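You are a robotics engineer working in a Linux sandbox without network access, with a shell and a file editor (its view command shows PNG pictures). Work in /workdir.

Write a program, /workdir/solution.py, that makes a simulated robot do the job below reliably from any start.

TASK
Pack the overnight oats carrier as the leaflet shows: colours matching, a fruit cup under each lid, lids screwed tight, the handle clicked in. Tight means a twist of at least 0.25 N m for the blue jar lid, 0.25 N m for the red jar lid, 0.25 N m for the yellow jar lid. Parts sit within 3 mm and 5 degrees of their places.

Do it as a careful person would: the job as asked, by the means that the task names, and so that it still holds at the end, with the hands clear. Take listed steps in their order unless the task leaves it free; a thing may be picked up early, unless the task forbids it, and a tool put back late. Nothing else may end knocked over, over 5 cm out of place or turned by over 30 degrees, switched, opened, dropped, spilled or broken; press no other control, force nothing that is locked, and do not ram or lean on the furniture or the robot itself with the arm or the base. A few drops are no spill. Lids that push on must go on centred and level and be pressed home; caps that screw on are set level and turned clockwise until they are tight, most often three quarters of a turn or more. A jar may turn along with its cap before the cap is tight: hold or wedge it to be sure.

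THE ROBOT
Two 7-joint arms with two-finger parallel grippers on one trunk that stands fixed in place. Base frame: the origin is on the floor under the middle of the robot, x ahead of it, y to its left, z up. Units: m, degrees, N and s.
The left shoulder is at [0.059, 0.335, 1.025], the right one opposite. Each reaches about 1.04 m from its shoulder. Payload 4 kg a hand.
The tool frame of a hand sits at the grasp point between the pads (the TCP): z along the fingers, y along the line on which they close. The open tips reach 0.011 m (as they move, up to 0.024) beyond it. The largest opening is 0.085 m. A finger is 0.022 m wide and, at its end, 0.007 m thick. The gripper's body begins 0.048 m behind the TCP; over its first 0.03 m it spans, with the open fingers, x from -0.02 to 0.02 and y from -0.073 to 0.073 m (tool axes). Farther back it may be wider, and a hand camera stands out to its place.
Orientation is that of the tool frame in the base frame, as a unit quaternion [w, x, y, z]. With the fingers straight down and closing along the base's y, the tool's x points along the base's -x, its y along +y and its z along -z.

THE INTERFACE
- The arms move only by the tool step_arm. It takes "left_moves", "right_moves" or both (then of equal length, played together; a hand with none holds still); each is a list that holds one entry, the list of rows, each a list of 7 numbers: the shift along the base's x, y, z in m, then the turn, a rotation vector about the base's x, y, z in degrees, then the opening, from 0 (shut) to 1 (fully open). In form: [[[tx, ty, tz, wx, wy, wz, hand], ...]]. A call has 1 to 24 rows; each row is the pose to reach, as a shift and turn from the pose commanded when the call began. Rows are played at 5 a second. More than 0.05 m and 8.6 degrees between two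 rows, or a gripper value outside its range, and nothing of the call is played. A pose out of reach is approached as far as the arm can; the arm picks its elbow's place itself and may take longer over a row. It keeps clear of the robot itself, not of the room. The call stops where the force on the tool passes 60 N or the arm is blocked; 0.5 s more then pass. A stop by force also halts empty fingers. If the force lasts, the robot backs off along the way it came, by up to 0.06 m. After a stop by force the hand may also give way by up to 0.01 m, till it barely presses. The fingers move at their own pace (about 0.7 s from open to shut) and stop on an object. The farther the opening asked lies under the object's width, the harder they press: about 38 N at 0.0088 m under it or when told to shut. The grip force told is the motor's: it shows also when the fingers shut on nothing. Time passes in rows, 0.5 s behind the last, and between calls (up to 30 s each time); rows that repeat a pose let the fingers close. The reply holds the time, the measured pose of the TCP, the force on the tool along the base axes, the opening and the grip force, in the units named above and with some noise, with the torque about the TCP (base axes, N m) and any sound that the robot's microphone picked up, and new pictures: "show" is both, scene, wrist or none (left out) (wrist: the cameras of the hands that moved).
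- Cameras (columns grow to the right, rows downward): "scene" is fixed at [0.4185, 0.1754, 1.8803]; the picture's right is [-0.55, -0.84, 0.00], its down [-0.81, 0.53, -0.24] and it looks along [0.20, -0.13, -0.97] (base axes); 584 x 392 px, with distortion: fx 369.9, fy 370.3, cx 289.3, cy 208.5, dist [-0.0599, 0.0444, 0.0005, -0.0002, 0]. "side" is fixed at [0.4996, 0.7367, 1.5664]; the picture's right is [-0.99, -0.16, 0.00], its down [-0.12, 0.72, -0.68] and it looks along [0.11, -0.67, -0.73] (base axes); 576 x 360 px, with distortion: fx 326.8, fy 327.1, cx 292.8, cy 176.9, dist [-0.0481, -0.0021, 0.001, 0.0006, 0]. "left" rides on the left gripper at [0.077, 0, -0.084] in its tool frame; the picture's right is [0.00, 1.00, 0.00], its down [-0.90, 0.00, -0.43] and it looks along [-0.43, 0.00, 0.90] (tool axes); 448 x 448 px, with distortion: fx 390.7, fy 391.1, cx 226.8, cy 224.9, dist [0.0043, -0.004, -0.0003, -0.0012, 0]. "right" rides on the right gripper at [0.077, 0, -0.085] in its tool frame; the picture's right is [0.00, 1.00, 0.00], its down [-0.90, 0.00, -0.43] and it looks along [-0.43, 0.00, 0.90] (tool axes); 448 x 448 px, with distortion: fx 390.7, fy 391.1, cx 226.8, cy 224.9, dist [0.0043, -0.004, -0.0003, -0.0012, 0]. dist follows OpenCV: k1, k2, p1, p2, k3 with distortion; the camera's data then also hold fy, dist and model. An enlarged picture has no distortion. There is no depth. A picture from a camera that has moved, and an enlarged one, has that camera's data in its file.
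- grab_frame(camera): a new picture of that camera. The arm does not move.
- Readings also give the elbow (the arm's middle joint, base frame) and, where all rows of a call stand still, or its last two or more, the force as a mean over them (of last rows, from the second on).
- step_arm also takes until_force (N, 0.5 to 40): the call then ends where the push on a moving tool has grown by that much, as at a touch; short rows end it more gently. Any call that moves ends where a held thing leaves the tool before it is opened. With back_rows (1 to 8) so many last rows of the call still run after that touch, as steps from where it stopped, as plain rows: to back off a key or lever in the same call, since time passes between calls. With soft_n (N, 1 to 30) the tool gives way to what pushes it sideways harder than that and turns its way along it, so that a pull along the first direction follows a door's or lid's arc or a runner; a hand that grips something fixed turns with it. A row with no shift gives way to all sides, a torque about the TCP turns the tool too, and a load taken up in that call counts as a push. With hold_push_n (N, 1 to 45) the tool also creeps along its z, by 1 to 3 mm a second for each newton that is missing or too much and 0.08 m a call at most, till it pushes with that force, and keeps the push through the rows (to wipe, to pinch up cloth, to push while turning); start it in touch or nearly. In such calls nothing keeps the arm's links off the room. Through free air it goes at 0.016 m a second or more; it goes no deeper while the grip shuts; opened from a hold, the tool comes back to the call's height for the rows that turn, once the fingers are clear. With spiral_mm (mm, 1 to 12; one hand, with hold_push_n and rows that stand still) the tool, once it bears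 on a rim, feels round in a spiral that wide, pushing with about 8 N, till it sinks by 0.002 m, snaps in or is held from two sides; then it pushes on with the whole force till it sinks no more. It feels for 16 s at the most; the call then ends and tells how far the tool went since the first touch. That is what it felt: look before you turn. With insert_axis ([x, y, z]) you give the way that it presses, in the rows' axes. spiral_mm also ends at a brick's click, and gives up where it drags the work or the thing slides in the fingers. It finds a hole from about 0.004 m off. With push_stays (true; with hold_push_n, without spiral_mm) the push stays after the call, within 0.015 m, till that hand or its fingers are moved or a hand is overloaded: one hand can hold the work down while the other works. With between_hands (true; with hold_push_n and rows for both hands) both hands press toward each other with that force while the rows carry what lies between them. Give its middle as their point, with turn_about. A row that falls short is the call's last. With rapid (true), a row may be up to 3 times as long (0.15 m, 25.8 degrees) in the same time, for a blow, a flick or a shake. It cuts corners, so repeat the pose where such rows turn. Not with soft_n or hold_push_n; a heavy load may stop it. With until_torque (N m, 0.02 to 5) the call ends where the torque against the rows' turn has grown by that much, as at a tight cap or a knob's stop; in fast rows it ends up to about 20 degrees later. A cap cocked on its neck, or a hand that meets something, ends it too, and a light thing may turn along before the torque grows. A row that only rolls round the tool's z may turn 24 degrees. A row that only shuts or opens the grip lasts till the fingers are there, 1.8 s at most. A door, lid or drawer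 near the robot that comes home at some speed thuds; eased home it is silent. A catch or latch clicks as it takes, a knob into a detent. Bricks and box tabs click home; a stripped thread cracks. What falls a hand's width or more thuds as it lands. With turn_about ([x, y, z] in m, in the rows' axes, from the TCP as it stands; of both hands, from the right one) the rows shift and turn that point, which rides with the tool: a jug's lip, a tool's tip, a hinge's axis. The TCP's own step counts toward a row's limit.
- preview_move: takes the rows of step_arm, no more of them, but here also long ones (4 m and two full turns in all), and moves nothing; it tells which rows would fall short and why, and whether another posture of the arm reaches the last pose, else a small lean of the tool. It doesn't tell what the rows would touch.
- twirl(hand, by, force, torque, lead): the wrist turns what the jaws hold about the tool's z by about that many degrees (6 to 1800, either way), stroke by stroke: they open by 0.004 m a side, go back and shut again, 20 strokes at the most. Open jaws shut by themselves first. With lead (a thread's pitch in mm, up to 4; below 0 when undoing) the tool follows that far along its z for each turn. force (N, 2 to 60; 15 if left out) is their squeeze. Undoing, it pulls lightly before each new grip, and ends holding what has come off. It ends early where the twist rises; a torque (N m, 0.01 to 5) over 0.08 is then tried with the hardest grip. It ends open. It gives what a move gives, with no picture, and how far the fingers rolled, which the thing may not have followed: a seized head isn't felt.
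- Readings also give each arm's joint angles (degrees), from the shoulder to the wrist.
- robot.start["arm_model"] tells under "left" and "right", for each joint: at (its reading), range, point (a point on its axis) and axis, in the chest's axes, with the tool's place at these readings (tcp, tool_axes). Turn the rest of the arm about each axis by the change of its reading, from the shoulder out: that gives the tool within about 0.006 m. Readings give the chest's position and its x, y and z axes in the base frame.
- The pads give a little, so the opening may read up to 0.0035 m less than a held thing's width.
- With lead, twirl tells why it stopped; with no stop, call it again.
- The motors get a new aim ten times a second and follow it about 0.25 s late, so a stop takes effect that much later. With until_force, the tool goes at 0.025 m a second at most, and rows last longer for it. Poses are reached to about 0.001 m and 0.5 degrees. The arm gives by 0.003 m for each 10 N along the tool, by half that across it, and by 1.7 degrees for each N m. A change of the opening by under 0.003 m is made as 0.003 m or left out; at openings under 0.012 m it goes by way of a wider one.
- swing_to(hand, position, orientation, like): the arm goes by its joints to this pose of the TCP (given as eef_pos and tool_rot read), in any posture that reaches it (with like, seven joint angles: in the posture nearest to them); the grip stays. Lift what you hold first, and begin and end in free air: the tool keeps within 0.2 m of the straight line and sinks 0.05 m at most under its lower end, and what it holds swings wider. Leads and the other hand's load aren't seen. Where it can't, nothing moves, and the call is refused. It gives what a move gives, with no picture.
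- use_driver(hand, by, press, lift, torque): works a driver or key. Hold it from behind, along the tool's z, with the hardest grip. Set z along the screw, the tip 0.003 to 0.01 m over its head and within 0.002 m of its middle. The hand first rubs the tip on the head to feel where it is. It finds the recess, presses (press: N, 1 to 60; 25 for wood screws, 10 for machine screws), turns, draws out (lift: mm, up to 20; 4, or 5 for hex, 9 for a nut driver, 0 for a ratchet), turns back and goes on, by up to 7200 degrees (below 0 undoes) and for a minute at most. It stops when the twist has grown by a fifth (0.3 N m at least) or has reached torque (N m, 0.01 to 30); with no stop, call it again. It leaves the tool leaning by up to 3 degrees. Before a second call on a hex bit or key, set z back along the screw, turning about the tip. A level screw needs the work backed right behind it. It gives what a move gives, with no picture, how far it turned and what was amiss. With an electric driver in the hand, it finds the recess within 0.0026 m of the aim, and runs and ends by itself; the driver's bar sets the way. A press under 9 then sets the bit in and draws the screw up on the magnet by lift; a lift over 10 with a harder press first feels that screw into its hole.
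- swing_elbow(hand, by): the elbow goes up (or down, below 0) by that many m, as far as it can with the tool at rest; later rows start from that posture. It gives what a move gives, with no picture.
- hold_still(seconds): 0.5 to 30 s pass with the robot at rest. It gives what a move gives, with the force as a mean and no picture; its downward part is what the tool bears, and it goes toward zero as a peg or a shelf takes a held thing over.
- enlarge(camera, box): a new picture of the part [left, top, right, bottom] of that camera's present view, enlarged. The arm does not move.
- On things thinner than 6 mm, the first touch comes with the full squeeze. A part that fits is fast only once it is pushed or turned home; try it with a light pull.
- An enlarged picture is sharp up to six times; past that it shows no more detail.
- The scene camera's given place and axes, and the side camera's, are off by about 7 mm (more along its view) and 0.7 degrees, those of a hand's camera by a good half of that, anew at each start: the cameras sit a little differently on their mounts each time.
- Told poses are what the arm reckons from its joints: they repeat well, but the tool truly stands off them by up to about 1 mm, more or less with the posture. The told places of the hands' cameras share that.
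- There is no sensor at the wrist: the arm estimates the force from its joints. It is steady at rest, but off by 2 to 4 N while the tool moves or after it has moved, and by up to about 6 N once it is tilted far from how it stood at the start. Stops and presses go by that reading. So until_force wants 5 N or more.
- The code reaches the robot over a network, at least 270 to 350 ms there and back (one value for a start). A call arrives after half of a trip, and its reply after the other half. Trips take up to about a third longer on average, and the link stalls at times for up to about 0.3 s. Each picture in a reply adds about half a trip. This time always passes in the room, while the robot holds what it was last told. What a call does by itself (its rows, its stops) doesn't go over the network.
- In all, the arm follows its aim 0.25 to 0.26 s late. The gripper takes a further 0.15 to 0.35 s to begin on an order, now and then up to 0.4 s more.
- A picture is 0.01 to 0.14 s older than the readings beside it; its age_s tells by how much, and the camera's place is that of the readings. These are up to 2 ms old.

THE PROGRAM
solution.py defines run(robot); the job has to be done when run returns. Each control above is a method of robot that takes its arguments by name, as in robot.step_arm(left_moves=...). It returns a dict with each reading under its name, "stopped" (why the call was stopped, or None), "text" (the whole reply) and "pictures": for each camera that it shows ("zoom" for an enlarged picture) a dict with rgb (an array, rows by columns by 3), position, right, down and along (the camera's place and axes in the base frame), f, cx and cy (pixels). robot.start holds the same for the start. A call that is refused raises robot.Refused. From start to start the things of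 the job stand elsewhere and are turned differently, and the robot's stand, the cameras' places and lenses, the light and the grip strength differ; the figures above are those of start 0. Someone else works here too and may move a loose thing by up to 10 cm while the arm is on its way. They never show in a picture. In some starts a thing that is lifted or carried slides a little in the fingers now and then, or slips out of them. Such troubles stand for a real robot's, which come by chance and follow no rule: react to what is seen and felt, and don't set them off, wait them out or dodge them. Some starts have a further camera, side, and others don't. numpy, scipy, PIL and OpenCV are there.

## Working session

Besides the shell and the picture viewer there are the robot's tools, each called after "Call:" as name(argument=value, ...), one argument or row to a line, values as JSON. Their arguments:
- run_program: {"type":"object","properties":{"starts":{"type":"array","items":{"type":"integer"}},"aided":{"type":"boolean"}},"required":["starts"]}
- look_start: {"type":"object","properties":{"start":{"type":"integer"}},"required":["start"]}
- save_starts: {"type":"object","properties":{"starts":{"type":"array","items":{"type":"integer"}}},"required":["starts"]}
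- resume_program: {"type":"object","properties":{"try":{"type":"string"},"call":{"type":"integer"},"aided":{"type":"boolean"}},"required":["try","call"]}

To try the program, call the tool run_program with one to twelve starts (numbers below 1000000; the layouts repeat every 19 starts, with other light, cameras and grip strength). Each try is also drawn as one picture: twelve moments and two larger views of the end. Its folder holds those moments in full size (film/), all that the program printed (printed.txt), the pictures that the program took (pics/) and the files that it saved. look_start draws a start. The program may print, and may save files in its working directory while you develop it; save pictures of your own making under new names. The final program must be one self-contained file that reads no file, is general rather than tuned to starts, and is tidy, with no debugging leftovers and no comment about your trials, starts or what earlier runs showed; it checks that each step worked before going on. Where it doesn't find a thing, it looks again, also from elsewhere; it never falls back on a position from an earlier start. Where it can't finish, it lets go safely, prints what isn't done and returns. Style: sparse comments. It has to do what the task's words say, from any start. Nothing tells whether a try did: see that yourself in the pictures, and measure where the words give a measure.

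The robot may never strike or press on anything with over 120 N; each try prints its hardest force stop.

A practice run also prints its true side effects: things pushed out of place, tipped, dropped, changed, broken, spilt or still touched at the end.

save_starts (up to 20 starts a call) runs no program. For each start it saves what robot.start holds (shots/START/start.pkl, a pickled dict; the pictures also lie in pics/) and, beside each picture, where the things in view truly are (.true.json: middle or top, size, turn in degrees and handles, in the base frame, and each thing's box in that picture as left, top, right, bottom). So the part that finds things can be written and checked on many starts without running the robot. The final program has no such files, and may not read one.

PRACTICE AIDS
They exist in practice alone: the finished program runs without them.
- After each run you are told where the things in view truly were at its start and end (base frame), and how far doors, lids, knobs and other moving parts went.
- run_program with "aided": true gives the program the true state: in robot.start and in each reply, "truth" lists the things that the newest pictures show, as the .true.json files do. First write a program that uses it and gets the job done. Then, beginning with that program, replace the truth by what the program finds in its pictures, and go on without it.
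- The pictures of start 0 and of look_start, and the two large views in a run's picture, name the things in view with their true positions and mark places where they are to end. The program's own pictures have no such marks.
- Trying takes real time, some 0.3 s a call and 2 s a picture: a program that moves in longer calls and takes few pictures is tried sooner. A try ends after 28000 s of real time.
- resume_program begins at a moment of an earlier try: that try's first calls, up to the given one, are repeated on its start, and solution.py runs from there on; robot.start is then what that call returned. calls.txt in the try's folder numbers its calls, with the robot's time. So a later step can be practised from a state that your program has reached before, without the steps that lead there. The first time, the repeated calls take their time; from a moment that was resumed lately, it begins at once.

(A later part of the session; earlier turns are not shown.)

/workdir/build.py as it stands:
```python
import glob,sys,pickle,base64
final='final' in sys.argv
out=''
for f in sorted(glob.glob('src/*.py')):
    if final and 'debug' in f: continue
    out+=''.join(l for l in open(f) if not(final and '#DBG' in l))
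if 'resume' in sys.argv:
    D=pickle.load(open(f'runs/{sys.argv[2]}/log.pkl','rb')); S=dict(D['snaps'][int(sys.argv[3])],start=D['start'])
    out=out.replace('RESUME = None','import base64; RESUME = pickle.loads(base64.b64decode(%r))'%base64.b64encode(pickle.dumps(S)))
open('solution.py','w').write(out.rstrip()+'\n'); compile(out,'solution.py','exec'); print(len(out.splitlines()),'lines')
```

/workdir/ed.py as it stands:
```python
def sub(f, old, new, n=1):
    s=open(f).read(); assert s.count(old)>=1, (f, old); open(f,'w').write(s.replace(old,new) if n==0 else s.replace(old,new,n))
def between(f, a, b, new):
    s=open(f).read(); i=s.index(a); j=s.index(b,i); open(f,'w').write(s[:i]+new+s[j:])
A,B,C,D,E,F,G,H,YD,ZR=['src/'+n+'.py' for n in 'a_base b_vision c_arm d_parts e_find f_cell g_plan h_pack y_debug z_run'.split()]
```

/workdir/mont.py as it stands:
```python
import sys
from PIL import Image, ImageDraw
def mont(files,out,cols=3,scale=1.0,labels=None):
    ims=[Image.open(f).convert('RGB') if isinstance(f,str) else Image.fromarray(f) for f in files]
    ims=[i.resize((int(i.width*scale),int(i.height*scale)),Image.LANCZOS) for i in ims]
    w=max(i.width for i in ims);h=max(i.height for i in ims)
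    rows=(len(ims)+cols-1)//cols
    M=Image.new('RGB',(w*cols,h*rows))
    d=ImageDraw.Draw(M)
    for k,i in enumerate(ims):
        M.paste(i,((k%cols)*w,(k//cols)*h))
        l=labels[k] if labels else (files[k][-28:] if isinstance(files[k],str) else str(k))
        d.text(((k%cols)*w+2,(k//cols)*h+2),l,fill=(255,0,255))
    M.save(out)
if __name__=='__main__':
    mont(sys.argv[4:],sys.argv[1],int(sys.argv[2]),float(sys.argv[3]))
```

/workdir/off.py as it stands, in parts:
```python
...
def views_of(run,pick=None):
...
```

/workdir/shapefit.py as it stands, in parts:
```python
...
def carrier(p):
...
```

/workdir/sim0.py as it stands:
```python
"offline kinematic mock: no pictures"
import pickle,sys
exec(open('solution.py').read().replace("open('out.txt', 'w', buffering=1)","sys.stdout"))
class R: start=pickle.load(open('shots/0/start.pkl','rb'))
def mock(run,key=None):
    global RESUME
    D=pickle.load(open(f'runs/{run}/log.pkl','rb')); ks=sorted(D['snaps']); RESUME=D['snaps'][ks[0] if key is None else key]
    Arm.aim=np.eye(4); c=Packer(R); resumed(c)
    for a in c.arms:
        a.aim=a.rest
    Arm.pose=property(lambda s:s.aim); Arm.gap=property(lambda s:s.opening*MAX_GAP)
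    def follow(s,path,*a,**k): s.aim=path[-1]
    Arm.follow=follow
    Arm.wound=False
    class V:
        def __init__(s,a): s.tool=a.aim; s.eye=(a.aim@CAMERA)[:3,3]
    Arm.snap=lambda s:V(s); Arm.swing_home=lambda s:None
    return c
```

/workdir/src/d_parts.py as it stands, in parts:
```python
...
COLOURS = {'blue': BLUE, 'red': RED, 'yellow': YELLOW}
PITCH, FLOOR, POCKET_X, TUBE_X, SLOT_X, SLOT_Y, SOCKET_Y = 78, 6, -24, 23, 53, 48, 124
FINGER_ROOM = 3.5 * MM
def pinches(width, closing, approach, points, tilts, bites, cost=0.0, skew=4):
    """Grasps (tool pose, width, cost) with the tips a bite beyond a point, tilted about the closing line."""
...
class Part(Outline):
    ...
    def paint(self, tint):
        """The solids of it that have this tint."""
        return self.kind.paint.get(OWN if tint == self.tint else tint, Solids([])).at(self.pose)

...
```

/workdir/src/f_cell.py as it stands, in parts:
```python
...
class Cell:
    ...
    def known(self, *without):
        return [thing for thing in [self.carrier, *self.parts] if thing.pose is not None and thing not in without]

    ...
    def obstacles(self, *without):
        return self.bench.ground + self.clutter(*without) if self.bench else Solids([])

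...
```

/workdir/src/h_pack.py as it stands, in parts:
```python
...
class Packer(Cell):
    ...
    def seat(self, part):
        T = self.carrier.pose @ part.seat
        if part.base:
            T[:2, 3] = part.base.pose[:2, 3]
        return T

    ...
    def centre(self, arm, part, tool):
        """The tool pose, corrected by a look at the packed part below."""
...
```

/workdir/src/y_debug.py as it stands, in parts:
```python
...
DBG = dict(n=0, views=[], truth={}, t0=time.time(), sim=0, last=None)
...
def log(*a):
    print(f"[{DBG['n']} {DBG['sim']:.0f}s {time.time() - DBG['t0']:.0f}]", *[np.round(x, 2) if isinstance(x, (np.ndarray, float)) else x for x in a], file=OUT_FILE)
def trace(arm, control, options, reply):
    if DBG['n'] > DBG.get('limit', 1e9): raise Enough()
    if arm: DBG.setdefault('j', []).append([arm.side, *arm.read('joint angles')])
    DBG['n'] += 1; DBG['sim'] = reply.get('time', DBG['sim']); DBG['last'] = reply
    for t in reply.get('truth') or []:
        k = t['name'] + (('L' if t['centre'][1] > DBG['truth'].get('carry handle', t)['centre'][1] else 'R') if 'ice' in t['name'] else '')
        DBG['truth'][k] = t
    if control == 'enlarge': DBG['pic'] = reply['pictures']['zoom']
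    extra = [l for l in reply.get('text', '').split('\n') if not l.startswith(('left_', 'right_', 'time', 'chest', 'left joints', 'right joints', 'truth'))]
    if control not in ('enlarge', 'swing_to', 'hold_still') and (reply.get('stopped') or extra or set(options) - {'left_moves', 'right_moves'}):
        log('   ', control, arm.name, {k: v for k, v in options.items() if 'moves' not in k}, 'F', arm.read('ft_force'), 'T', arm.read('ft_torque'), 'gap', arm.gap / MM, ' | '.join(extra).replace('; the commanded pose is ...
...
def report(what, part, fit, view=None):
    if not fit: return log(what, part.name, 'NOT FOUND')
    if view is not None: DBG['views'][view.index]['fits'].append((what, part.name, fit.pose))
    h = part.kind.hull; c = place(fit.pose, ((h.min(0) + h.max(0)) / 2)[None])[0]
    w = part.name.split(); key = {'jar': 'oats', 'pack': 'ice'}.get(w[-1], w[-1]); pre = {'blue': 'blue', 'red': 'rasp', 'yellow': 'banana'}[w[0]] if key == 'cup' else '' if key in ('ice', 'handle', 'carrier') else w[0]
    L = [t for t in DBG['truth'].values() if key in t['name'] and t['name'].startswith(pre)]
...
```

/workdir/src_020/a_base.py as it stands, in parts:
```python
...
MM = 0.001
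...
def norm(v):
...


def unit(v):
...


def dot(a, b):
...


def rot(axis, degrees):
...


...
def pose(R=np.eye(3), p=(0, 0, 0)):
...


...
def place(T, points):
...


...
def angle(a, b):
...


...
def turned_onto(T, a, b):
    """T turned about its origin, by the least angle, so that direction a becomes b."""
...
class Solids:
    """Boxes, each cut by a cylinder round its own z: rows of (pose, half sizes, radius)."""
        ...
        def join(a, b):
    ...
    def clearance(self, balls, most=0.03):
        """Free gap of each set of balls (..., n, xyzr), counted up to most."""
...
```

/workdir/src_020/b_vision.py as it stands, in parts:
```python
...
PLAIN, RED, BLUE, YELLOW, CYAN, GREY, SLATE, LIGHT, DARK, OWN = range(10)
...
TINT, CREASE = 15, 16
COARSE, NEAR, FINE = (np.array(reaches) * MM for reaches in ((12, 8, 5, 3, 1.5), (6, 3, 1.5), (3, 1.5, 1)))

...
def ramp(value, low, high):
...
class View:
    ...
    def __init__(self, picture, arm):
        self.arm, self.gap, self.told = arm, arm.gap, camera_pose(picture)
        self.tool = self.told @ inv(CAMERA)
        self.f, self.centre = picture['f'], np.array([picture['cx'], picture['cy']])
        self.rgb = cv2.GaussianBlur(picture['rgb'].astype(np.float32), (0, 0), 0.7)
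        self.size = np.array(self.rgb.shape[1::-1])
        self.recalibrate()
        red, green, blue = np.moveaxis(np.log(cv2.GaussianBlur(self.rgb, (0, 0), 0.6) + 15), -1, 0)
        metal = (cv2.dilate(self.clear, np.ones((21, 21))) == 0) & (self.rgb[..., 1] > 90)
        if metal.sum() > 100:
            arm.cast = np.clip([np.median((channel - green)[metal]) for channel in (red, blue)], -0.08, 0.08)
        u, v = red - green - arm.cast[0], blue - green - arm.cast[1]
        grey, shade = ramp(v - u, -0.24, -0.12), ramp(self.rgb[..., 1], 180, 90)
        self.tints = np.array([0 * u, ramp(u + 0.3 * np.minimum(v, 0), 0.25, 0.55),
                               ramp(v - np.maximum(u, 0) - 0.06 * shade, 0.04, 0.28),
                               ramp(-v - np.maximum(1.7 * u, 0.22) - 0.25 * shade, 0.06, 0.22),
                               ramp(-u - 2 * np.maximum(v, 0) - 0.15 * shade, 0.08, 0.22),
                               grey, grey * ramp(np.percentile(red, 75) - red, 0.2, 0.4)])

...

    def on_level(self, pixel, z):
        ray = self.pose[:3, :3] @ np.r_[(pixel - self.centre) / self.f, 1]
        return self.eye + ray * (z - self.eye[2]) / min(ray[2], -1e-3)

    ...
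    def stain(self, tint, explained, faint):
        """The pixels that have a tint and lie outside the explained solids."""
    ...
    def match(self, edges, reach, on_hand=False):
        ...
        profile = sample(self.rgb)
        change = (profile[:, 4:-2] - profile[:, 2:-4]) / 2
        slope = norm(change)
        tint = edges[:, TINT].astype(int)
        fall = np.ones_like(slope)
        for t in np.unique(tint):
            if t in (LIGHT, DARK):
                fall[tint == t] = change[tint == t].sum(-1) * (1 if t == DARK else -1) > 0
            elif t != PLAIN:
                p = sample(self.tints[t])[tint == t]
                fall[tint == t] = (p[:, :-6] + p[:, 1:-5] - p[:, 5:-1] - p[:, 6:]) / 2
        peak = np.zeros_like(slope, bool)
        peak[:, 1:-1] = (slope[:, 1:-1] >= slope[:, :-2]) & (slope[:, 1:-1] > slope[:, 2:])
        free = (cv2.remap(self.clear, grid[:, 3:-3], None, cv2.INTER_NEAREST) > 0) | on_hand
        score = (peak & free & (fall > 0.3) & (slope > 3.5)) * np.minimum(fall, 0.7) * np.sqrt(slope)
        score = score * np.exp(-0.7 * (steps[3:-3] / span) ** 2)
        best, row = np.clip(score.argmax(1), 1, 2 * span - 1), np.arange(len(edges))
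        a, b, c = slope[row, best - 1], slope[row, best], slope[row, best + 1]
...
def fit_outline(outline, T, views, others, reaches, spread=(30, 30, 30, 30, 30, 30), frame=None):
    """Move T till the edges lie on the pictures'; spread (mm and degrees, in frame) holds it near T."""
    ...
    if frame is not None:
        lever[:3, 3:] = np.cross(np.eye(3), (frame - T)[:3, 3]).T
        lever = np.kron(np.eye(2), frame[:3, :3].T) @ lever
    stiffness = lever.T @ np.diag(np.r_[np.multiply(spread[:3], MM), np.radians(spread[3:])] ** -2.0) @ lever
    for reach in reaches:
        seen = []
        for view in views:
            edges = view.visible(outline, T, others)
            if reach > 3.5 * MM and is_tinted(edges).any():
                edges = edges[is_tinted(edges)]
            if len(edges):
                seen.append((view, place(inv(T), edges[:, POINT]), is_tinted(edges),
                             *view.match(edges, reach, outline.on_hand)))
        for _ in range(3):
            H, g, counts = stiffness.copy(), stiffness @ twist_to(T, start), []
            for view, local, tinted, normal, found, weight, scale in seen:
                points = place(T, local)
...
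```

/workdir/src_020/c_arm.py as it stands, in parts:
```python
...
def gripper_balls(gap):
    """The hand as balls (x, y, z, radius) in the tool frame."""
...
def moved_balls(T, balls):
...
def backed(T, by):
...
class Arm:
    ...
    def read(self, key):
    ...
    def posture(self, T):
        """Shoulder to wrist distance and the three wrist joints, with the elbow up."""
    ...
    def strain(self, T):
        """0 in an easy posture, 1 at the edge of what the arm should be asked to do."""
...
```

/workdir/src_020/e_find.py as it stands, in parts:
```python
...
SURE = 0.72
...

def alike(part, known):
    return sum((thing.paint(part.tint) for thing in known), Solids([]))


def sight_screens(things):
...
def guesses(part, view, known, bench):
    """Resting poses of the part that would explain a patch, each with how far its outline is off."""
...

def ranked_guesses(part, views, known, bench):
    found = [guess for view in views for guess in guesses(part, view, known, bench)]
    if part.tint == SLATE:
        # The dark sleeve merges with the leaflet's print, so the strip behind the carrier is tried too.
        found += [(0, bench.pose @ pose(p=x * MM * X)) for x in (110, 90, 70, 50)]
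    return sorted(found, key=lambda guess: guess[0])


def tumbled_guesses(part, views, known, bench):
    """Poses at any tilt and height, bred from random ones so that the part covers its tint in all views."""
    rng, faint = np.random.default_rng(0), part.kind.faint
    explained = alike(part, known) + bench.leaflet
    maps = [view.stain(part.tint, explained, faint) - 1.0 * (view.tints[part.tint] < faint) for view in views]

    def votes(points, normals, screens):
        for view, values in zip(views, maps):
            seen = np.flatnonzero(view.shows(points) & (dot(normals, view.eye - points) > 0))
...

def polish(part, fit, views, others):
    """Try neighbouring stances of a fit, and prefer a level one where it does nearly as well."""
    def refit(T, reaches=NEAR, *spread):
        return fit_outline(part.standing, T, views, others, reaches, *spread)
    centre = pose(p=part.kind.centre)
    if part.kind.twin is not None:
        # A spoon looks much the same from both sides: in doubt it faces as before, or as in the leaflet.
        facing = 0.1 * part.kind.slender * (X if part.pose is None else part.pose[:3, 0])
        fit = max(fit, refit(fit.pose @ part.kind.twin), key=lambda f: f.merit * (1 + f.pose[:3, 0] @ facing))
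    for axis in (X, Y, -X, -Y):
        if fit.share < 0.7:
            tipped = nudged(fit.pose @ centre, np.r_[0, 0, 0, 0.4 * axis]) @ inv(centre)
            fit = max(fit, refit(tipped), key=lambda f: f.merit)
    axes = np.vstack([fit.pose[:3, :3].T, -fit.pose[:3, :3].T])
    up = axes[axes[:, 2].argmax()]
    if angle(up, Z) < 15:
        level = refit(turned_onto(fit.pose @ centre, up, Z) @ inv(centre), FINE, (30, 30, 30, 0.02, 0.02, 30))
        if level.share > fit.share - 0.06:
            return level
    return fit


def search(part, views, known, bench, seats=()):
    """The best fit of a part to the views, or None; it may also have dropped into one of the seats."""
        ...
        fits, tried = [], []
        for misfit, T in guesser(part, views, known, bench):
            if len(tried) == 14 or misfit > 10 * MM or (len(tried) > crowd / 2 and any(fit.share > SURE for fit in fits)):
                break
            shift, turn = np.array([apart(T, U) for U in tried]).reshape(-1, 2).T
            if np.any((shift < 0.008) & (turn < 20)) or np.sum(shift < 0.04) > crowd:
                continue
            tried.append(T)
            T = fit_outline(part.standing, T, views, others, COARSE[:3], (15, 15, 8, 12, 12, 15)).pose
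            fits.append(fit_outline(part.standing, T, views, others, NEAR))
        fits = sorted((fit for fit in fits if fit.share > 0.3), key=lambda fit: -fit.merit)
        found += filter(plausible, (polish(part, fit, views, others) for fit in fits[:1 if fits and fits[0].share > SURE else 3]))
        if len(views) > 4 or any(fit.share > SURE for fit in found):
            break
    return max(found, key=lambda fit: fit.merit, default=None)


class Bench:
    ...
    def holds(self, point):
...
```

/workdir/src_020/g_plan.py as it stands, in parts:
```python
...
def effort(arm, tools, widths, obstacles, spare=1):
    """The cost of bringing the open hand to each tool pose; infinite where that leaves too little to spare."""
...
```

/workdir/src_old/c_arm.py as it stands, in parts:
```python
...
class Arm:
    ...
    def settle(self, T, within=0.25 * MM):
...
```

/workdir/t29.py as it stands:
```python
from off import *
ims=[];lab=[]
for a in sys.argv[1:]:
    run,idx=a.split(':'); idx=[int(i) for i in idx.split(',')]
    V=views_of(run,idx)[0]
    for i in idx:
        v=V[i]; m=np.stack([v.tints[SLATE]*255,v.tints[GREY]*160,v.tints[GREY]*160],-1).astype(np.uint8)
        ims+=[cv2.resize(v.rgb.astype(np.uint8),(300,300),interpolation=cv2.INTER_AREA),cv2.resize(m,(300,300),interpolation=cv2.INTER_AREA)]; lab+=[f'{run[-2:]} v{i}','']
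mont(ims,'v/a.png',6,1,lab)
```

```bash
cd /workdir && cat t24.py; cat > t36.py <<'E'
exec(open('sim0.py').read())
for run,call in (('020_start76',526),('020_start93',503),('020_start80',594),('020_start84',519)):
    c=mock(run,call); h=c.parts[-1]; obs=c.obstacles(h); print(run,c.carrier.pose[1,3])
    def G(roll,tilt,bite): return np.array([g[0] for g in pinches(20, rot(Y, roll) @ X, rot(Y, roll) @ -Z, [(0, 0, 135)], tilt, (bite,))])
    TIL=(0,-20,20,-35,35)
    def show(name,poses,bite,sp):
        out=[]
        for roll in range(0,150,10):
            tools=(poses[:,None]@h.kind.turns[None]).reshape(-1,1,4,4)@G(roll,TIL,bite)
            out.append(min(effort(a,tools,.02,obs,sp).min() for a in c.arms))
        print(name,bite,sp,' '.join(f'{x:4.1f}' for x in out))
    show('seat ',c.seat(h)[None],5,1); show('seat ',c.seat(h)[None],5,.5)
    ledge=np.array([c.bench.pose@pose(rot(Y,-90),np.array([-135+135,y,6])*MM) for y in (290,-290)])
    flat=np.array([c.bench.pose@pose(rot(Y,-88.3),np.array([-90+135,y,6])*MM) for y in (290,-290)])
    for b in (5,3):
        show('ledge',ledge,b,1); show('ledge',ledge,b,.5); show('flat ',flat,b,1); show('flat ',flat,b,.5)
E
python3 t36.py
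```

```text
"random fallen poses -> chain of legs (offline). usage: t24.py 'name' rest_index n [run]"
exec(open('sim0.py').read())
import time
verbose='-v' in sys.argv
if not verbose: log=lambda *a:None
name,ri,n=sys.argv[1],int(sys.argv[2]),int(sys.argv[3]); runs=['018_start39','018_start40','018_start41','018_start43','018_start46','018_start49']
def chain(c,p):
    out=[]; failures=0
    for k in range(7):
        try:
            arm,G,wd,st=Planner(c,p,failures).first_leg()
            arm.width=wd; c.park(c.other(arm)); arm.set_gap(arm.width+2*FINGER_ROOM)
            c.travel(arm,backed(p.pose@G,STAND_OFF)); arm.aim=p.pose@G
            arm.load,arm.hold=p,inv(G); arm.set_gap(arm.width); c.lift(arm,p); p.pose=arm.aim@arm.hold
            tag=arm.name[0]+str(int(angle((arm.aim)[:3,2],-Z)))
            if st is ANYWHERE: st=Planner(c,p,failures).resting_place(arm); tag+='R'
            tools=(c.seat(p) if st is None else st)@p.kind.turns@inv(arm.hold)
            costs=effort(arm,tools,arm.width,c.obstacles(p),0); h=HOVER+(p.kind.depth+p.kind.sag)*c.is_socket(p,st)
            shift,turn=np.array([apart(shifted(tool,h*Z),arm.aim) for tool in tools]).T
            tool=tools[np.argmin(costs+np.minimum(turn/4+shift*100,3))]
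            c.travel(arm,shifted(tool,(h+.012)*Z))
            p.pose=tool@arm.hold; arm.load=None; arm.aim=backed(tool,STAND_OFF)
            out.append(tag+'>'+str(int(angle(tool[:3,2],-Z)))+f'({angle(p.pose[:3,2],Z):.0f})')
            if st is None: return True,out
        except Trouble as e:
            out.append(str(e)); failures+=1
            for a in c.arms: a.load=None; a.aim=a.rest
            if failures>1: break
    return False,out
good=0
for i in range(n):
    rng=np.random.default_rng(i); c=mock(runs[i%6]); p=[q for q in c.parts if q.name==name][0]
    for q in c.parts[:c.parts.index(p)]: q.pose=c.seat(q); q.packed=True
    things=Solids(c.obstacles(p).rows[2:]); side=np.sign(c.bench.local(p.middle)[1])
    while 1:
        T=pose(rot(Z,rng.uniform(0,360)))@p.kind.rests[ri][0]; spot=c.bench.spot(rng.uniform(-160,100),side*rng.uniform(0,420))
        T[:2,3]=spot[:2]-place(T,p.kind.centre[None])[0,:2]; T[2,3]=c.bench.level(spot)-place(T,p.kind.hull)[:,2].min()
        if c.obstacles(p).clearance(moved_balls(T,p.kind.balls))>-1e-4 and things.clearance(moved_balls(T,p.kind.balls))>.002: break
    p.pose=T; t=time.time(); ok,out=chain(c,p); good+=ok
    print(i,'ok  ' if ok else 'FAIL',c.bench.local(spot)[:2].round(),int(heading(T[:3,2])),round(time.time()-t),out,flush=True)
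print(name,ri,good,'of',n)
020_start76 -0.04770318257599283
seat  5 1  0.2  0.1  0.1  0.3  0.5  0.9  1.4  inf  inf  inf  inf  inf  inf  inf  inf
seat  5 0.5  0.2  0.1  0.1  0.3  0.5  0.9  1.4  2.0  inf  inf  inf  inf  inf  inf  inf
ledge 5 1  inf  inf  inf  inf  1.6  0.8  0.4  0.6  0.8  inf  inf  inf  inf  inf  inf
ledge 5 0.5  inf  inf  inf  3.1  1.6  0.8  0.4  0.6  0.8  1.6  inf  inf  inf  inf  inf
flat  5 1  inf  inf  inf  inf  inf  inf  inf  inf  1.0  0.4  inf  inf  inf  inf  inf
flat  5 0.5  inf  inf  inf  inf  inf  inf  inf  inf  1.0  0.4  1.4  inf  inf  inf  inf
ledge 3 1  inf  inf  inf  2.6  1.3  0.6  0.4  0.5  0.4  0.8  inf  inf  inf  inf  inf
ledge 3 0.5  inf  inf  inf  2.6  1.3  0.6  0.4  0.5  0.4  0.8  inf  inf  inf  inf  inf
flat  3 1  inf  inf  inf  inf  inf  inf  inf  inf  0.4  0.1  0.7  inf  inf  inf  inf
flat  3 0.5  inf  inf  inf  inf  inf  inf  inf  2.4  0.4  0.1  0.7  inf  inf  inf  inf
020_start93 -0.0008119505161610196
seat  5 1  0.3  0.2  0.1  0.3  0.6  0.9  1.4  inf  inf  inf  inf  inf  inf  inf  inf
seat  5 0.5  0.3  0.2  0.1  0.3  0.6  0.9  1.4  1.9  inf  inf  inf  inf  inf  inf  inf
ledge 5 1  inf  inf  inf  inf  1.7  1.1  1.0  0.9  0.9  inf  inf  inf  inf  inf  inf
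ledge 5 0.5  inf  inf  inf  2.9  1.7  1.1  1.0  0.9  0.9  1.6  inf  inf  inf  inf  inf
flat  5 1  inf  inf  inf  inf  inf  inf  inf  inf  1.0  0.4  inf  inf  inf  inf  inf
flat  5 0.5  inf  inf  inf  inf  inf  inf  inf  inf  1.0  0.4  1.4  inf  inf  inf  inf
ledge 3 1  inf  inf  inf  2.5  1.4  0.9  1.0  0.5  0.5  0.8  inf  inf  inf  inf  inf
ledge 3 0.5  inf  inf  inf  2.5  1.4  0.9  1.0  0.5  0.5  0.8  inf  inf  inf  inf  inf
flat  3 1  inf  inf  inf  inf  inf  inf  inf  inf  0.5  0.1  0.7  inf  inf  inf  inf
flat  3 0.5  inf  inf  inf  inf  inf  inf  inf  2.5  0.5  0.1  0.7  inf  inf  inf  inf
020_start80 0.04968848503765807
seat  5 1  0.2  0.1  0.1  0.3  0.5  0.9  1.4  inf  inf  inf  inf  inf  inf  inf  inf
seat  5 0.5  0.2  0.1  0.1  0.3  0.5  0.9  1.4  2.0  inf  inf  inf  inf  inf  inf  inf
ledge 5 1  inf  inf  inf  inf  1.6  0.8  0.4  0.6  0.8  inf  inf  inf  inf  inf  inf
ledge 5 0.5  inf  inf  inf  3.1  1.6  0.8  0.4  0.6  0.8  1.6  inf  inf  inf  inf  inf
flat  5 1  inf  inf  inf  inf  inf  inf  inf  inf  1.0  0.4  inf  inf  inf  inf  inf
flat  5 0.5  inf  inf  inf  inf  inf  inf  inf  inf  1.0  0.4  1.4  inf  inf  inf  inf
ledge 3 1  inf  inf  inf  2.6  1.3  0.6  0.4  0.5  0.4  0.8  inf  inf  inf  inf  inf
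ledge 3 0.5  inf  inf  inf  2.6  1.3  0.6  0.4  0.5  0.4  0.8  inf  inf  inf  inf  inf
flat  3 1  inf  inf  inf  inf  inf  inf  inf  inf  0.4  0.1  0.7  inf  inf  inf  inf
flat  3 0.5  inf  inf  inf  inf  inf  inf  inf  2.4  0.4  0.1  0.7  inf  inf  inf  inf
020_start84 0.09380350206163716
seat  5 1  0.4  0.0  0.1  0.4  0.5  0.8  1.3  2.0  inf  inf  inf  inf  inf  inf  inf
seat  5 0.5  0.4  0.0  0.1  0.4  0.5  0.8  1.3  2.0  inf  inf  inf  inf  inf  inf  inf
ledge 5 1  inf  inf  inf  inf  1.7  0.8  0.3  0.2  0.7  inf  inf  inf  inf  inf  inf
ledge 5 0.5  inf  inf  inf  3.3  1.7  0.8  0.3  0.2  0.7  inf  inf  inf  inf  inf  inf
flat  5 1  inf  inf  inf  inf  inf  inf  inf  inf  1.0  0.4  inf  inf  inf  inf  inf
flat  5 0.5  inf  inf  inf  inf  inf  inf  inf  inf  1.0  0.4  1.4  inf  inf  inf  inf
ledge 3 1  inf  inf  inf  2.8  1.4  0.6  0.3  0.2  0.3  0.8  inf  inf  inf  inf  inf
ledge 3 0.5  inf  inf  inf  2.8  1.4  0.6  0.3  0.2  0.3  0.8  inf  inf  inf  inf  inf
flat  3 1  inf  inf  inf  inf  inf  inf  inf  inf  0.4  0.1  0.7  inf  inf  inf  inf
flat  3 0.5  inf  inf  inf  inf  inf  inf  inf  1.8  0.4  0.1  0.7  inf  inf  inf  inf
```

```bash
cd /workdir && cat > t37.py <<'E'
exec(open('sim0.py').read())
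c=mock('020_start93',503); h=c.parts[-1]; obs=c.obstacles(h)
def G(roll,tilt,bite): return np.array([g[0] for g in pinches(20, rot(Y, roll) @ X, rot(Y, roll) @ -Z, [(0, 0, 135)], tilt, (bite,))])
T=c.bench.pose@pose(rot(Y,-90),np.array([0,290,6])*MM)
for roll in range(40,150,10):
    tools=T@G(roll,(0,),5); a=c.arms[0]
    print(roll,tools[0,:3,2],tools[0,:3,3],a.strain(tools),a.strain(backed(tools,.07)),np.array(a.posture(tools)).T[0],obs.clearance(moved_balls(tools,gripper_balls(.027)))/MM)
E
python3 t37.py
```

```text
40 [ 0.77  0.   -0.64] [0.55 0.29 0.77] [2.5 2.5] [2.46 2.46] [  0.26 172.29  65.03 -87.37] [3.16 3.16]
50 [ 0.64  0.   -0.77] [0.55 0.29 0.77] [2.49 2.49] [2.44 2.44] [  0.3  172.04  39.58 -90.09] [5.09 5.09]
60 [ 0.5   0.   -0.87] [0.56 0.29 0.78] [2.4 2.4] [2.14 2.14] [  0.34 167.81  16.33 -95.8 ] [7.4 7.4]
70 [ 0.34  0.   -0.94] [0.56 0.29 0.78] [1.48 1.48] [1.06 1.06] [  0.4   22.3    5.34 117.78] [6.77 6.77]
80 [ 0.17  0.   -0.98] [0.56 0.29 0.78] [0.55 0.55] [0.09 0.09] [ 0.45  2.22 23.99 97.14] [3.81 3.81]
90 [ 0.  0. -1.] [0.57 0.29 0.78] [0. 0.] [0. 0.] [ 0.51  0.   41.76 94.61] [0.8 0.8]
100 [-0.17 -0.   -0.98] [0.57 0.29 0.78] [0. 0.] [0. 0.] [ 0.57 -0.84 58.84 93.65] [-2.16 -2.16]
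110 [-0.34 -0.   -0.94] [0.57 0.29 0.78] [0. 0.] [0.14 0.14] [ 0.62 -1.33 75.8  93.22] [-4.35 -4.35]
120 [-0.5  -0.   -0.87] [0.57 0.29 0.78] [0.36 0.36] [0.86 0.86] [ 0.67 -1.74 93.43 93.12] [-4.3 -4.3]
130 [-0.64 -0.   -0.77] [0.58 0.29 0.77] [1.1 1.1] [1.95 1.95] [  0.72  -2.3  114.3   93.44] [-7.9 -7.9]
140 [-0.77 -0.   -0.64] [0.58 0.29 0.77] [2.08 2.08] [2.24 2.24] [  0.76  -3.39 135.82  94.41] [-8.09 -8.09]
```

```bash
cd /workdir && python3 t29.py 020_start76:167,168,169 020_start77:195,196,197 020_start90:188,189,190 020_start93:157,158,159
```

```text
(no output)
```

View /workdir/v/a.png

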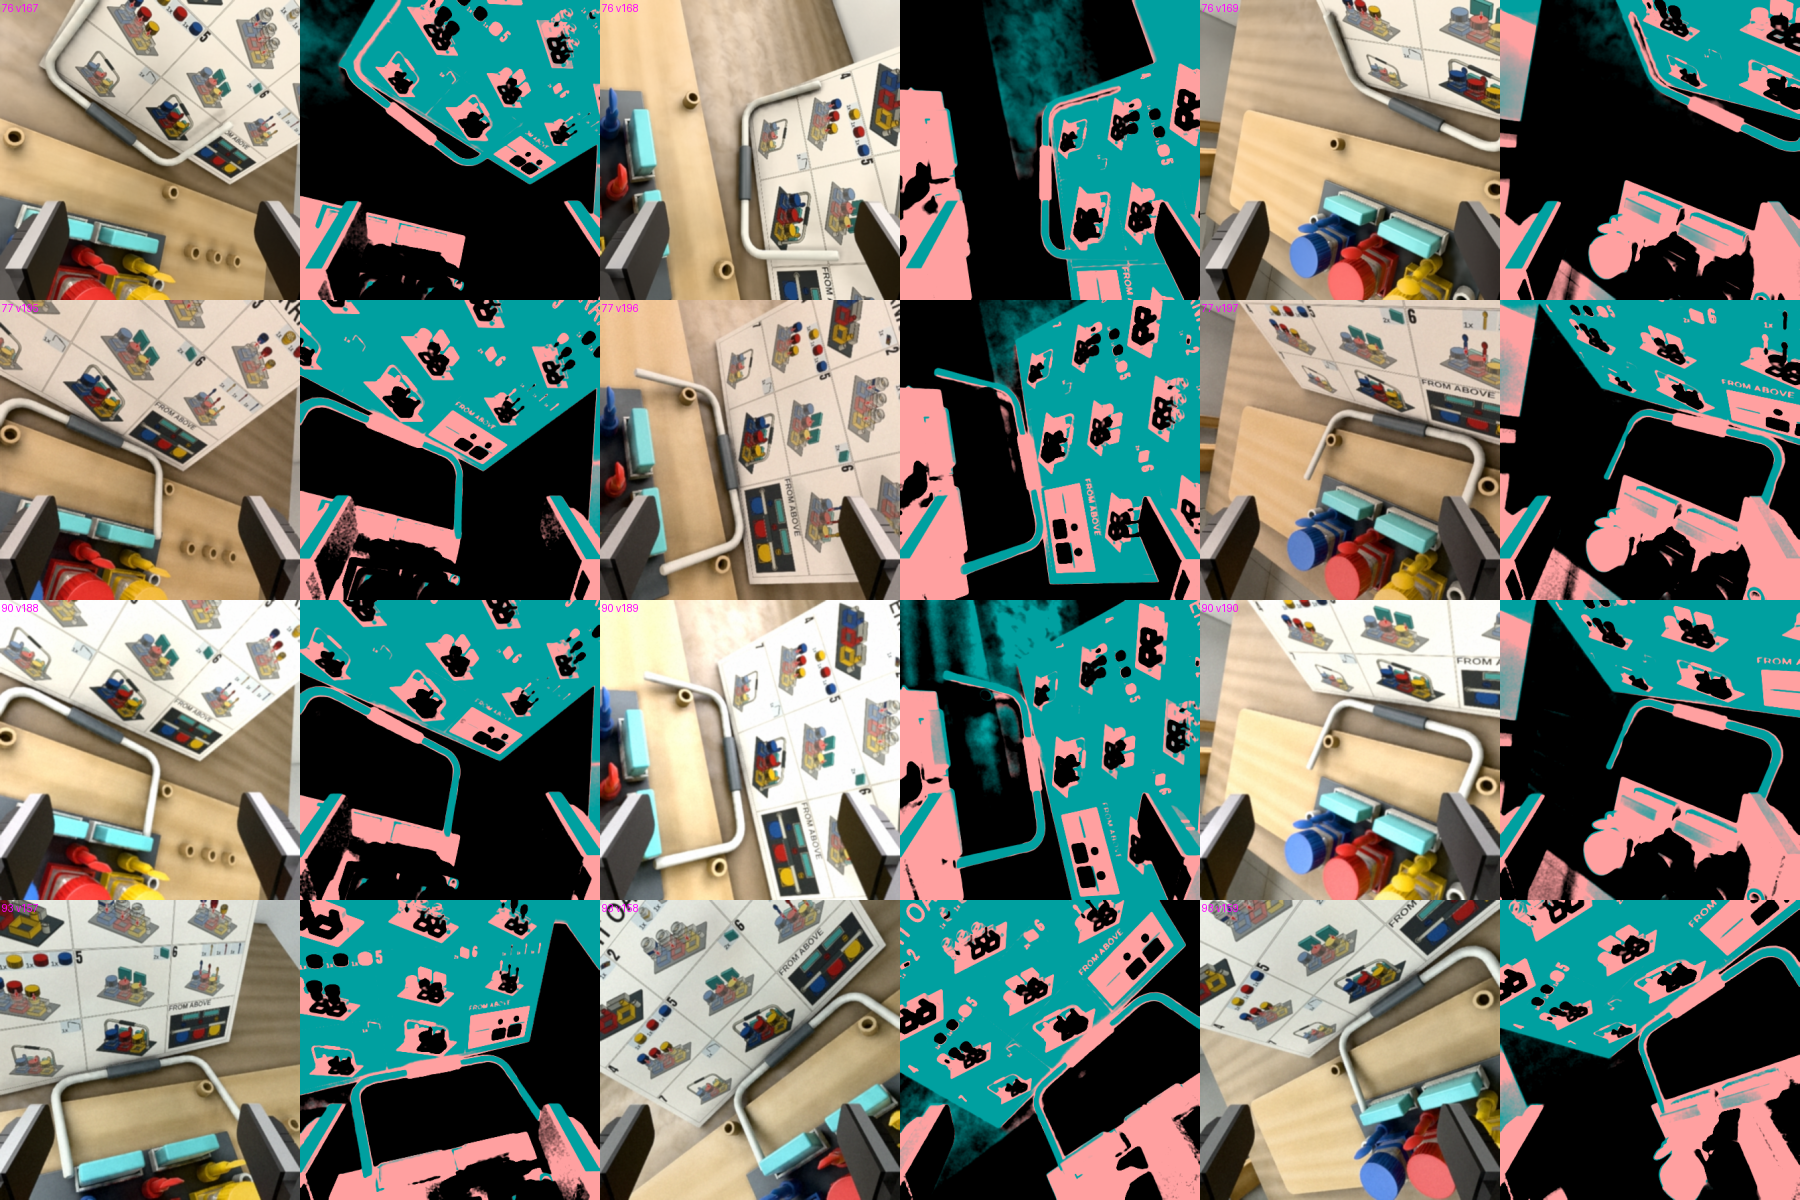

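```bash
cd /workdir && python3 - <<'E'
from ed import *
sub(E,"""def alike(part, known):
    return sum((thing.paint(part.tint) for thing in known), Solids([]))
""","""def alike(part, known):
    \"\"\"What else has the part's tint; in shadow, anything may look like slate.\"\"\"
    return sum((thing.solids if part.tint == SLATE else thing.paint(part.tint) for thing in known), Solids([]))
""")
E
python3 build.py; cat > t38.py <<'E'
exec(open('sim0.py').read())
import off,time
CASES=(('76',526,167),('77',612,195),('80',594,191),('84',519,167),('86',569,180),('90',592,188),('91',445,139),('93',503,157))
for s,call,i in CASES:
    run='020_start'+s; c=mock(run,call); part=c.parts[-1]; V=[v for v in off.views_of(run,[i,i+1,i+2])[0] if v]
    for t in V[-1].log['truth'] or []: DBG['truth'][t['name']]=t
    part.pose=None; t=time.time()
    if 'g' in sys.argv:
        G=tumbled_guesses(part,V,c.known(),c.bench); print(s,round(time.time()-t,1),DBG['truth']['carry handle']['centre'])
        for _,T in G[:6]: print('   ',place(T,part.kind.centre[None])[0]/MM,T[:3,1])
    else:
        fit=search(part,V,c.known(),c.bench,[c.carrier.pose@part.seat]); print(s,'t',round(time.time()-t,1),end=' '); report('s',part,fit)
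E
python3 t38.py g
```

```text
2006 lines
76 0.2 [0.905, -0.055, 0.804]
77 4.1 [0.791, -0.032, 0.77]
    [851.19 -29.48 749.38] [ 0.08 -1.   -0.02]
    [847.67 -34.86 764.48] [ 0.03 -0.96  0.27]
    [842.49 -35.28 777.01] [-0.18 -0.    0.98]
    [849.51 -40.25 755.2 ] [ 0.01 -1.    0.09]
    [847.39 -33.09 759.79] [0.05 0.95 0.31]
    [849.19 -42.13 754.75] [ 0.02 -0.99 -0.13]
80 4.1 [0.886, 0.05, 0.803]
    [850.75  33.5  756.01] [-0.04 -1.   -0.02]
    [850.34  36.04 754.09] [ 0.07 -0.97 -0.23]
    [851.59  53.1  754.27] [-0.06 -1.    0.02]
    [844.16  50.78 782.78] [ 0.08 -0.38 -0.92]
    [849.7   44.62 758.7 ] [-0.02 -0.99  0.14]
    [851.54  50.63 754.48] [ 0.06 -1.   -0.06]
84 4.1 [0.793, 0.057, 0.768]
    [853.97  56.49 751.14] [ 0.02 -1.    0.02]
    [851.79  70.27 756.73] [ 0.03 -0.96 -0.29]
    [853.87  59.75 751.9 ] [ 0.05 -0.99 -0.09]
    [851.26  58.32 758.89] [ 0.13 -0.93 -0.34]
    [849.73  57.25 755.2 ] [ 0.1  -0.97 -0.2 ]
    [850.85  55.55 754.7 ] [-0.05  1.   -0.02]
86 4.2 [0.779, 0.077, 0.763]
    [840.07  74.82 759.45] [-0.05  1.    0.  ]
    [839.4   82.87 761.17] [-0.03  0.99  0.11]
    [839.72  75.85 765.12] [ 0.07 -1.   -0.06]
    [841.48  86.8  752.9 ] [-0.08  0.96  0.28]
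    [841.17  84.51 756.37] [-0.05  1.    0.03]
    [842.42  85.29 757.13] [ 0.05 -0.97 -0.26]
90 3.3 [0.803, -0.029, 0.764]
    [824.9   86.24 771.07] [-0.42 -0.32  0.85]
    [820.31  84.67 777.29] [ 0.41  0.33 -0.85]
    [831.52  83.93 774.6 ] [-0.4  -0.37  0.84]
    [826.91  88.36 771.61] [-0.37 -0.2   0.91]
    [819.86  75.34 786.02] [-0.35 -0.41  0.84]
    [738.13  77.98 772.63] [0.94 0.34 0.06]
91 4.4 [0.889, 0.053, 0.795]
    [847.23  50.12 749.63] [ 0.01  1.   -0.08]
    [847.05  57.6  751.56] [ 0.03 -1.    0.02]
    [846.33  53.01 755.27] [-0.02 -0.99  0.17]
    [847.35  51.57 750.91] [-0.02 -0.97  0.23]
    [844.33  47.45 756.49] [-0.15  0.89  0.43]
    [847.06  52.03 752.13] [-0.03 -0.98  0.21]
93 4.2 [0.798, -0.026, 0.766]
    [846.1    5.37 778.26] [-0.26 -0.25  0.93]
    [854.92  -6.2  758.41] [ 0.08 -0.98  0.17]
    [856.01 -16.43 765.65] [ 0.01 -0.94  0.34]
    [854.01 -15.47 765.6 ] [ 0.05 -0.94  0.35]
    [853.3   -9.01 770.47] [-0.02  0.67 -0.74]
    [854.45 -10.83 763.2 ] [-0.11 -0.79  0.61]
```

```bash
cd /workdir && cat > t39.py <<'E'
exec(open('sim0.py').read())
import off,time
CASES=(('76',526,167),('77',612,195),('80',594,191),('84',519,167),('86',569,180),('90',592,188),('91',445,139),('93',503,157))
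def sleeves(part,views,known,bench):
    sights=[]
    for view in views:
        mask=cv2.morphologyEx(view.stain(SLATE,alike(part,known),.5),cv2.MORPH_OPEN,np.ones((9,9),np.uint8))
        for contour in cv2.findContours(mask,cv2.RETR_EXTERNAL,cv2.CHAIN_APPROX_SIMPLE)[0]:
            middle,size,turn=cv2.minAreaRect(contour)
            if 2.2<max(size)/max(min(size),1)<7:
                half=max(size)/2*(rot(Z,turn+90*(size[1]>size[0]))@X)[:2]
                sights.append((view,unit(np.array([view.on_level(middle+s*half,view.eye[2]-1)-view.eye for s in (1,-1)]))))
    out=[]
    for (a,A),(b,B) in itertools.combinations(sights,2):
        if a is b: continue
        for B in (B,B[::-1]):
            n=np.cross(A,B); d=b.eye-a.eye
            P=a.eye+A*(dot(np.cross(d,B),n)/dot(n,n))[:,None]; Q=b.eye+B*(dot(np.cross(d,A),n)/dot(n,n))[:,None]
            ends=(P+Q)/2
            out.append(((norm(P-Q).sum()+abs(norm(ends[0]-ends[1])-.09))/MM,ends))
    return len(sights),sorted(out,key=lambda o:o[0])
if __name__=='__main__':
  for s,call,i in CASES:
    run='020_start'+s; c=mock(run,call); part=c.parts[-1]; V=[v for v in off.views_of(run,[i,i+1,i+2])[0] if v]
    part.pose=None; n,S=sleeves(part,V,c.known(),c.bench); tr=[t for t in V[-1].log['truth'] if 'handle' in t['name']][0]
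    print(s,V[0].size,n,tr['tilt'],[(round(m),(e.mean(0)/MM).round()) for m,e in S[:4]])
    if not S: continue
    e=S[0][1]; T=turned_onto(pose(p=e.mean(0)),Y,unit(e[0]-e[1])*np.sign((e[0]-e[1])[1])); others=sight_screens(c.known()); rows=[]
    for roll in range(-210,1,10):
        U=T@pose(rot(Y,-roll))@pose(p=-part.kind.centre)
        if c.bench.ground.clearance(moved_balls(U,part.kind.balls))<-.015: continue
        f=fit_outline(part.standing,U,V,others,COARSE[:3],(15,15,8,12,12,15)); f=fit_outline(part.standing,f.pose,V,others,NEAR); b=fit_outline(part.bare,f.pose,V,others,FINE)
        rows.append(f'{-roll}>{angle(f.pose[:3,2],Z):.0f}:{f.share:.2f}/{b.share:.2f}')
    print('   ',*rows)
E
python3 t39.py
```

```text
76 [448 448] 12 149 [(3, array([873., -46., 753.])), (5, array([870., -46., 757.])), (10, array([872., -47., 754.])), (45, array([1192., -169.,  788.]))]
    210>149:0.68/0.92 200>149:0.68/0.92 190>151:0.62/0.92 180>177:0.52/0.63 170>177:0.52/0.60 160>177:0.52/0.59 150>176:0.49/0.61 140>175:0.49/0.61 130>133:0.44/0.54 120>117:0.44/0.52 110>108:0.46/0.52 100>104:0.45/0.53
77 [448 448] 8 108 [(4, array([852., -33., 755.])), (7, array([852., -34., 756.])), (7, array([851., -33., 757.])), (49, array([897., -80., 623.]))]
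    210>150:0.32/0.56 200>157:0.34/0.58 190>163:0.31/0.57 180>179:0.35/0.54 170>172:0.34/0.54 160>168:0.35/0.57 150>152:0.33/0.51 140>118:0.51/0.67 130>108:0.69/0.86 120>108:0.69/0.86 110>108:0.69/0.86 100>108:0.69/0.86 90>108:0.69/0.86
80 [448 448] 6 148 [(11, array([855.,  49., 752.])), (11, array([854.,  48., 757.])), (13, array([856.,  48., 752.])), (85, array([ 764.,   95., 1032.]))]
    210>148:0.43/0.95 200>148:0.43/0.95 190>161:0.38/0.77 180>179:0.36/0.68 170>173:0.34/0.69 160>170:0.33/0.67 150>159:0.33/0.66 140>159:0.33/0.66 130>136:0.31/0.56 120>121:0.16/0.42 110>111:0.17/0.59 100>103:0.31/0.59
84 [448 448] 7 107 [(5, array([850.,  57., 759.])), (5, array([851.,  57., 757.])), (5, array([852.,  56., 756.])), (44, array([896., -18., 790.]))]
    210>165:0.55/0.67 200>165:0.55/0.66 190>169:0.55/0.65 180>176:0.58/0.66 170>174:0.57/0.64 160>144:0.57/0.65 150>107:0.93/0.97 140>106:0.93/0.97 130>106:0.93/0.97 120>106:0.93/0.97 110>106:0.93/0.97 100>106:0.93/0.97 90>106:0.93/0.97
86 [448 448] 8 94 [(14, array([840.,  81., 773.])), (26, array([792., -24., 992.])), (28, array([793., -24., 992.])), (57, array([ 722.,  124., 1001.]))]
    210>155:0.39/0.63 200>168:0.39/0.61 190>171:0.40/0.60 180>179:0.41/0.62 170>174:0.41/0.61 160>161:0.40/0.63 150>158:0.40/0.61 140>95:0.73/0.95 130>94:0.79/0.95 120>94:0.79/0.95 110>94:0.79/0.95 100>94:0.79/0.95 90>94:0.79/0.95
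90 [448 448] 7 102 [(6, array([862., -35., 756.])), (8, array([862., -36., 756.])), (9, array([861., -35., 758.])), (110, array([ 834., -138.,  925.]))]
    210>157:0.43/0.59 200>164:0.44/0.56 190>171:0.42/0.57 180>177:0.44/0.56 170>163:0.43/0.53 160>157:0.43/0.58 150>102:0.78/0.87 140>102:0.80/0.87 130>102:0.80/0.87 120>102:0.80/0.87 110>102:0.79/0.87 100>102:0.80/0.87 90>102:0.80/0.87
91 [448 448] 11 136 [(4, array([847.,  51., 759.])), (6, array([846.,  50., 754.])), (11, array([846.,  51., 757.])), (78, array([ 758.,   95., 1032.]))]
    210>136:0.70/0.94 200>163:0.56/0.67 190>165:0.58/0.65 180>179:0.55/0.61 170>170:0.58/0.62 160>179:0.55/0.61 150>168:0.52/0.58 140>146:0.50/0.55 130>141:0.50/0.56 120>132:0.50/0.60 110>117:0.50/0.59 100>97:0.51/0.58 90>97:0.51/0.59
93 [448 448] 7 104 [(8, array([859., -23., 758.])), (13, array([860., -23., 761.])), (14, array([859., -23., 761.])), (68, array([845., 125., 960.]))]
    210>153:0.32/0.66 200>159:0.31/0.65 190>176:0.32/0.60 180>178:0.34/0.65 170>172:0.34/0.66 160>161:0.33/0.66 150>151:0.32/0.54 140>103:0.71/0.93 130>102:0.71/0.93 120>102:0.71/0.93 110>102:0.71/0.93 100>102:0.71/0.93 90>102:0.71/0.93
```

```bash
cd /workdir && python3 - <<'E'
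from ed import *
sub(E,"""    \"\"\"What else has the part's tint; in shadow, anything may look like slate.\"\"\"
    return sum((thing.solids if part.tint == SLATE else thing.paint(part.tint) for thing in known), Solids([]))
""","""    return sum((thing.paint(part.tint) for thing in known), Solids([]))
""")
between(E,"def ranked_guesses","def tumbled_guesses",'''def sleeve_rays(view):
    """For each long dark patch, the rays through both its ends."""
    mask = cv2.morphologyEx(view.stain(SLATE, Solids([]), 0.5), cv2.MORPH_OPEN, np.ones((9, 9), np.uint8))
    for contour in cv2.findContours(mask, cv2.RETR_EXTERNAL, cv2.CHAIN_APPROX_SIMPLE)[0]:
        middle, size, turn = cv2.minAreaRect(contour)
        if 2.2 * min(size) < max(size) < 7 * min(size):
            half = max(size) / 2 * (rot(Z, turn + 90 * (size[1] > size[0])) @ X)[:2]
            yield np.array([view.ray(middle + end) for end in (half, -half)])


def handle_guesses(part, views, known, bench):
    """The handle's sleeve is triangulated and its legs tried all round; or it stands behind the carrier."""
    sights, bars, fits = [(view.eye, rays) for view in views for rays in sleeve_rays(view)], [], []
    for (a, A), (b, rays) in itertools.combinations(sights, 2):
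        for B in (rays, rays[::-1]) if norm(b - a) > 0.08 else ():
            n = np.cross(A, B)
            P, Q = (eye + U * (dot(np.cross(b - a, V), n) / dot(n, n))[:, None] for eye, U, V in ((a, A, B), (b, B, A)))
            misfit, (one, two) = norm(P - Q).sum() + abs(norm(P[0] - P[1]) - 2 * SLEEVE * MM), (P + Q) / 2
            if misfit < 0.02 and bench.holds(one) and abs(one[2] - bench.top - 0.06) < 0.12:
                bars.append((misfit, turned_onto(pose(p=(one + two) / 2), Y, one - two)))
    for _, bar in sorted(bars, key=lambda bar: bar[0])[:2]:
        for T in bar @ pose(rot(Y, np.arange(0, 360, 20))) @ pose(p=-part.kind.centre):
            if bench.ground.clearance(moved_balls(T, part.kind.balls)) > -0.02:
                fits.append(settle(part, T, views, sight_screens(known)))
    return ([(-fit.share * MM, fit.pose) for fit in fits if fit.share > SURE]
            + [(0, bench.pose @ pose(p=x * MM * X)) for x in (110, 90, 70, 50)])


def ranked_guesses(part, views, known, bench):
    found = [guess for view in views for guess in guesses(part, view, known, bench)]
    found += handle_guesses(part, views, known, bench) if part.tint == SLATE else []
    return sorted(found, key=lambda guess: guess[0])


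''')
sub(E,"""def polish(part""","""def settle(part, T, views, others):
    T = fit_outline(part.standing, T, views, others, COARSE[:3], (15, 15, 8, 12, 12, 15)).pose
    return fit_outline(part.standing, T, views, others, NEAR)


def polish(part""")
sub(E,"""            T = fit_outline(part.standing, T, views, others, COARSE[:3], (15, 15, 8, 12, 12, 15)).pose
            fits.append(fit_outline(part.standing, T, views, others, NEAR))
""","""            fits.append(settle(part, T, views, others))
""")
sub(B,"""    def on_level(self, pixel, z):
        ray = self.pose[:3, :3] @ np.r_[(pixel - self.centre) / self.f, 1]
""","""    def ray(self, pixel):
        return self.pose[:3, :3] @ np.r_[(pixel - self.centre) / self.f, 1]

    def on_level(self, pixel, z):
        ray = self.ray(pixel)
""")
sub(B,"""            elif t != PLAIN:
""","""            elif t != PLAIN and (t < GREY or reach > CLOSE):
""")
sub(B,"if reach > 3.5 * MM and is_tinted","if reach > CLOSE and is_tinted")
sub(B,"""COARSE, NEAR, FINE = (""","""# Beyond this reach only tinted edges are matched; within it the greys, which are no sure sign, are ignored.
CLOSE = 3.5 * MM
COARSE, NEAR, FINE = (""")
sub(B,"""        grey, shade = ramp(v - u, -0.24, -0.12), ramp""","""        grey, shade = ramp(v - u, -0.24, -0.12) * ramp(v - u, 0.5, 0.35), ramp""")
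sub(D,"SLOT_Y, SOCKET_Y = 78, 6, -24, 23, 53, 48, 124","SLOT_Y, SOCKET_Y, SLEEVE = 78, 6, -24, 23, 53, 48, 124, 45")
E
python3 build.py; python3 t38.py; python3 t29.py 020_start84:167,168,169 020_start80:191,192,193 020_start86:180,181,182
```

```text
2040 lines
76 t 1.3 [526 0s 2] s handle  share 0.94 n 525 w 3 [903.3 -53.9 804.2] tilt 149.1 yaw -14.6 err [-1.7  1.1  0.2] 149
77 t 2.3 [612 0s 5] s handle  share 0.86 n 478 w 3 [790.6 -30.4 769.7] tilt 108.4 yaw 0.2 err [-0.4  1.6 -0.3] 108
80 t 2.3 [594 0s 9] s handle  share 0.96 n 576 w 3 [885.5  50.2 804. ] tilt 147.9 yaw -1.4 err [-0.5  0.2  1. ] 148
84 t 2.4 [519 0s 12] s handle  share 0.97 n 537 w 3 [793.4  56.5 768.7] tilt 106.5 yaw -179.6 err [ 0.4 -0.5  0.7] 107
86 t 1.5 [569 0s 14] s handle  share 0.96 n 529 w 3 [778.8  77.8 763.6] tilt 93.6 yaw 176.3 err [-0.2  0.8  0.6] 94
90 t 2.3 [592 0s 18] s handle  share 0.87 n 482 w 3 [802.5 -27.8 764.7] tilt 101.6 yaw 0.7 err [-0.5  1.2  0.7] 102
91 t 2.3 [445 0s 21] s handle  share 0.95 n 572 w 3 [890.2  52.6 795.7] tilt 136.3 yaw -179.6 err [ 1.2 -0.4  0.7] 136
93 t 2.4 [503 0s 24] s handle  share 0.94 n 536 w 3 [797.5 -26.2 765.8] tilt 102.2 yaw -179.0 err [-0.5 -0.2 -0.2] 104
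```

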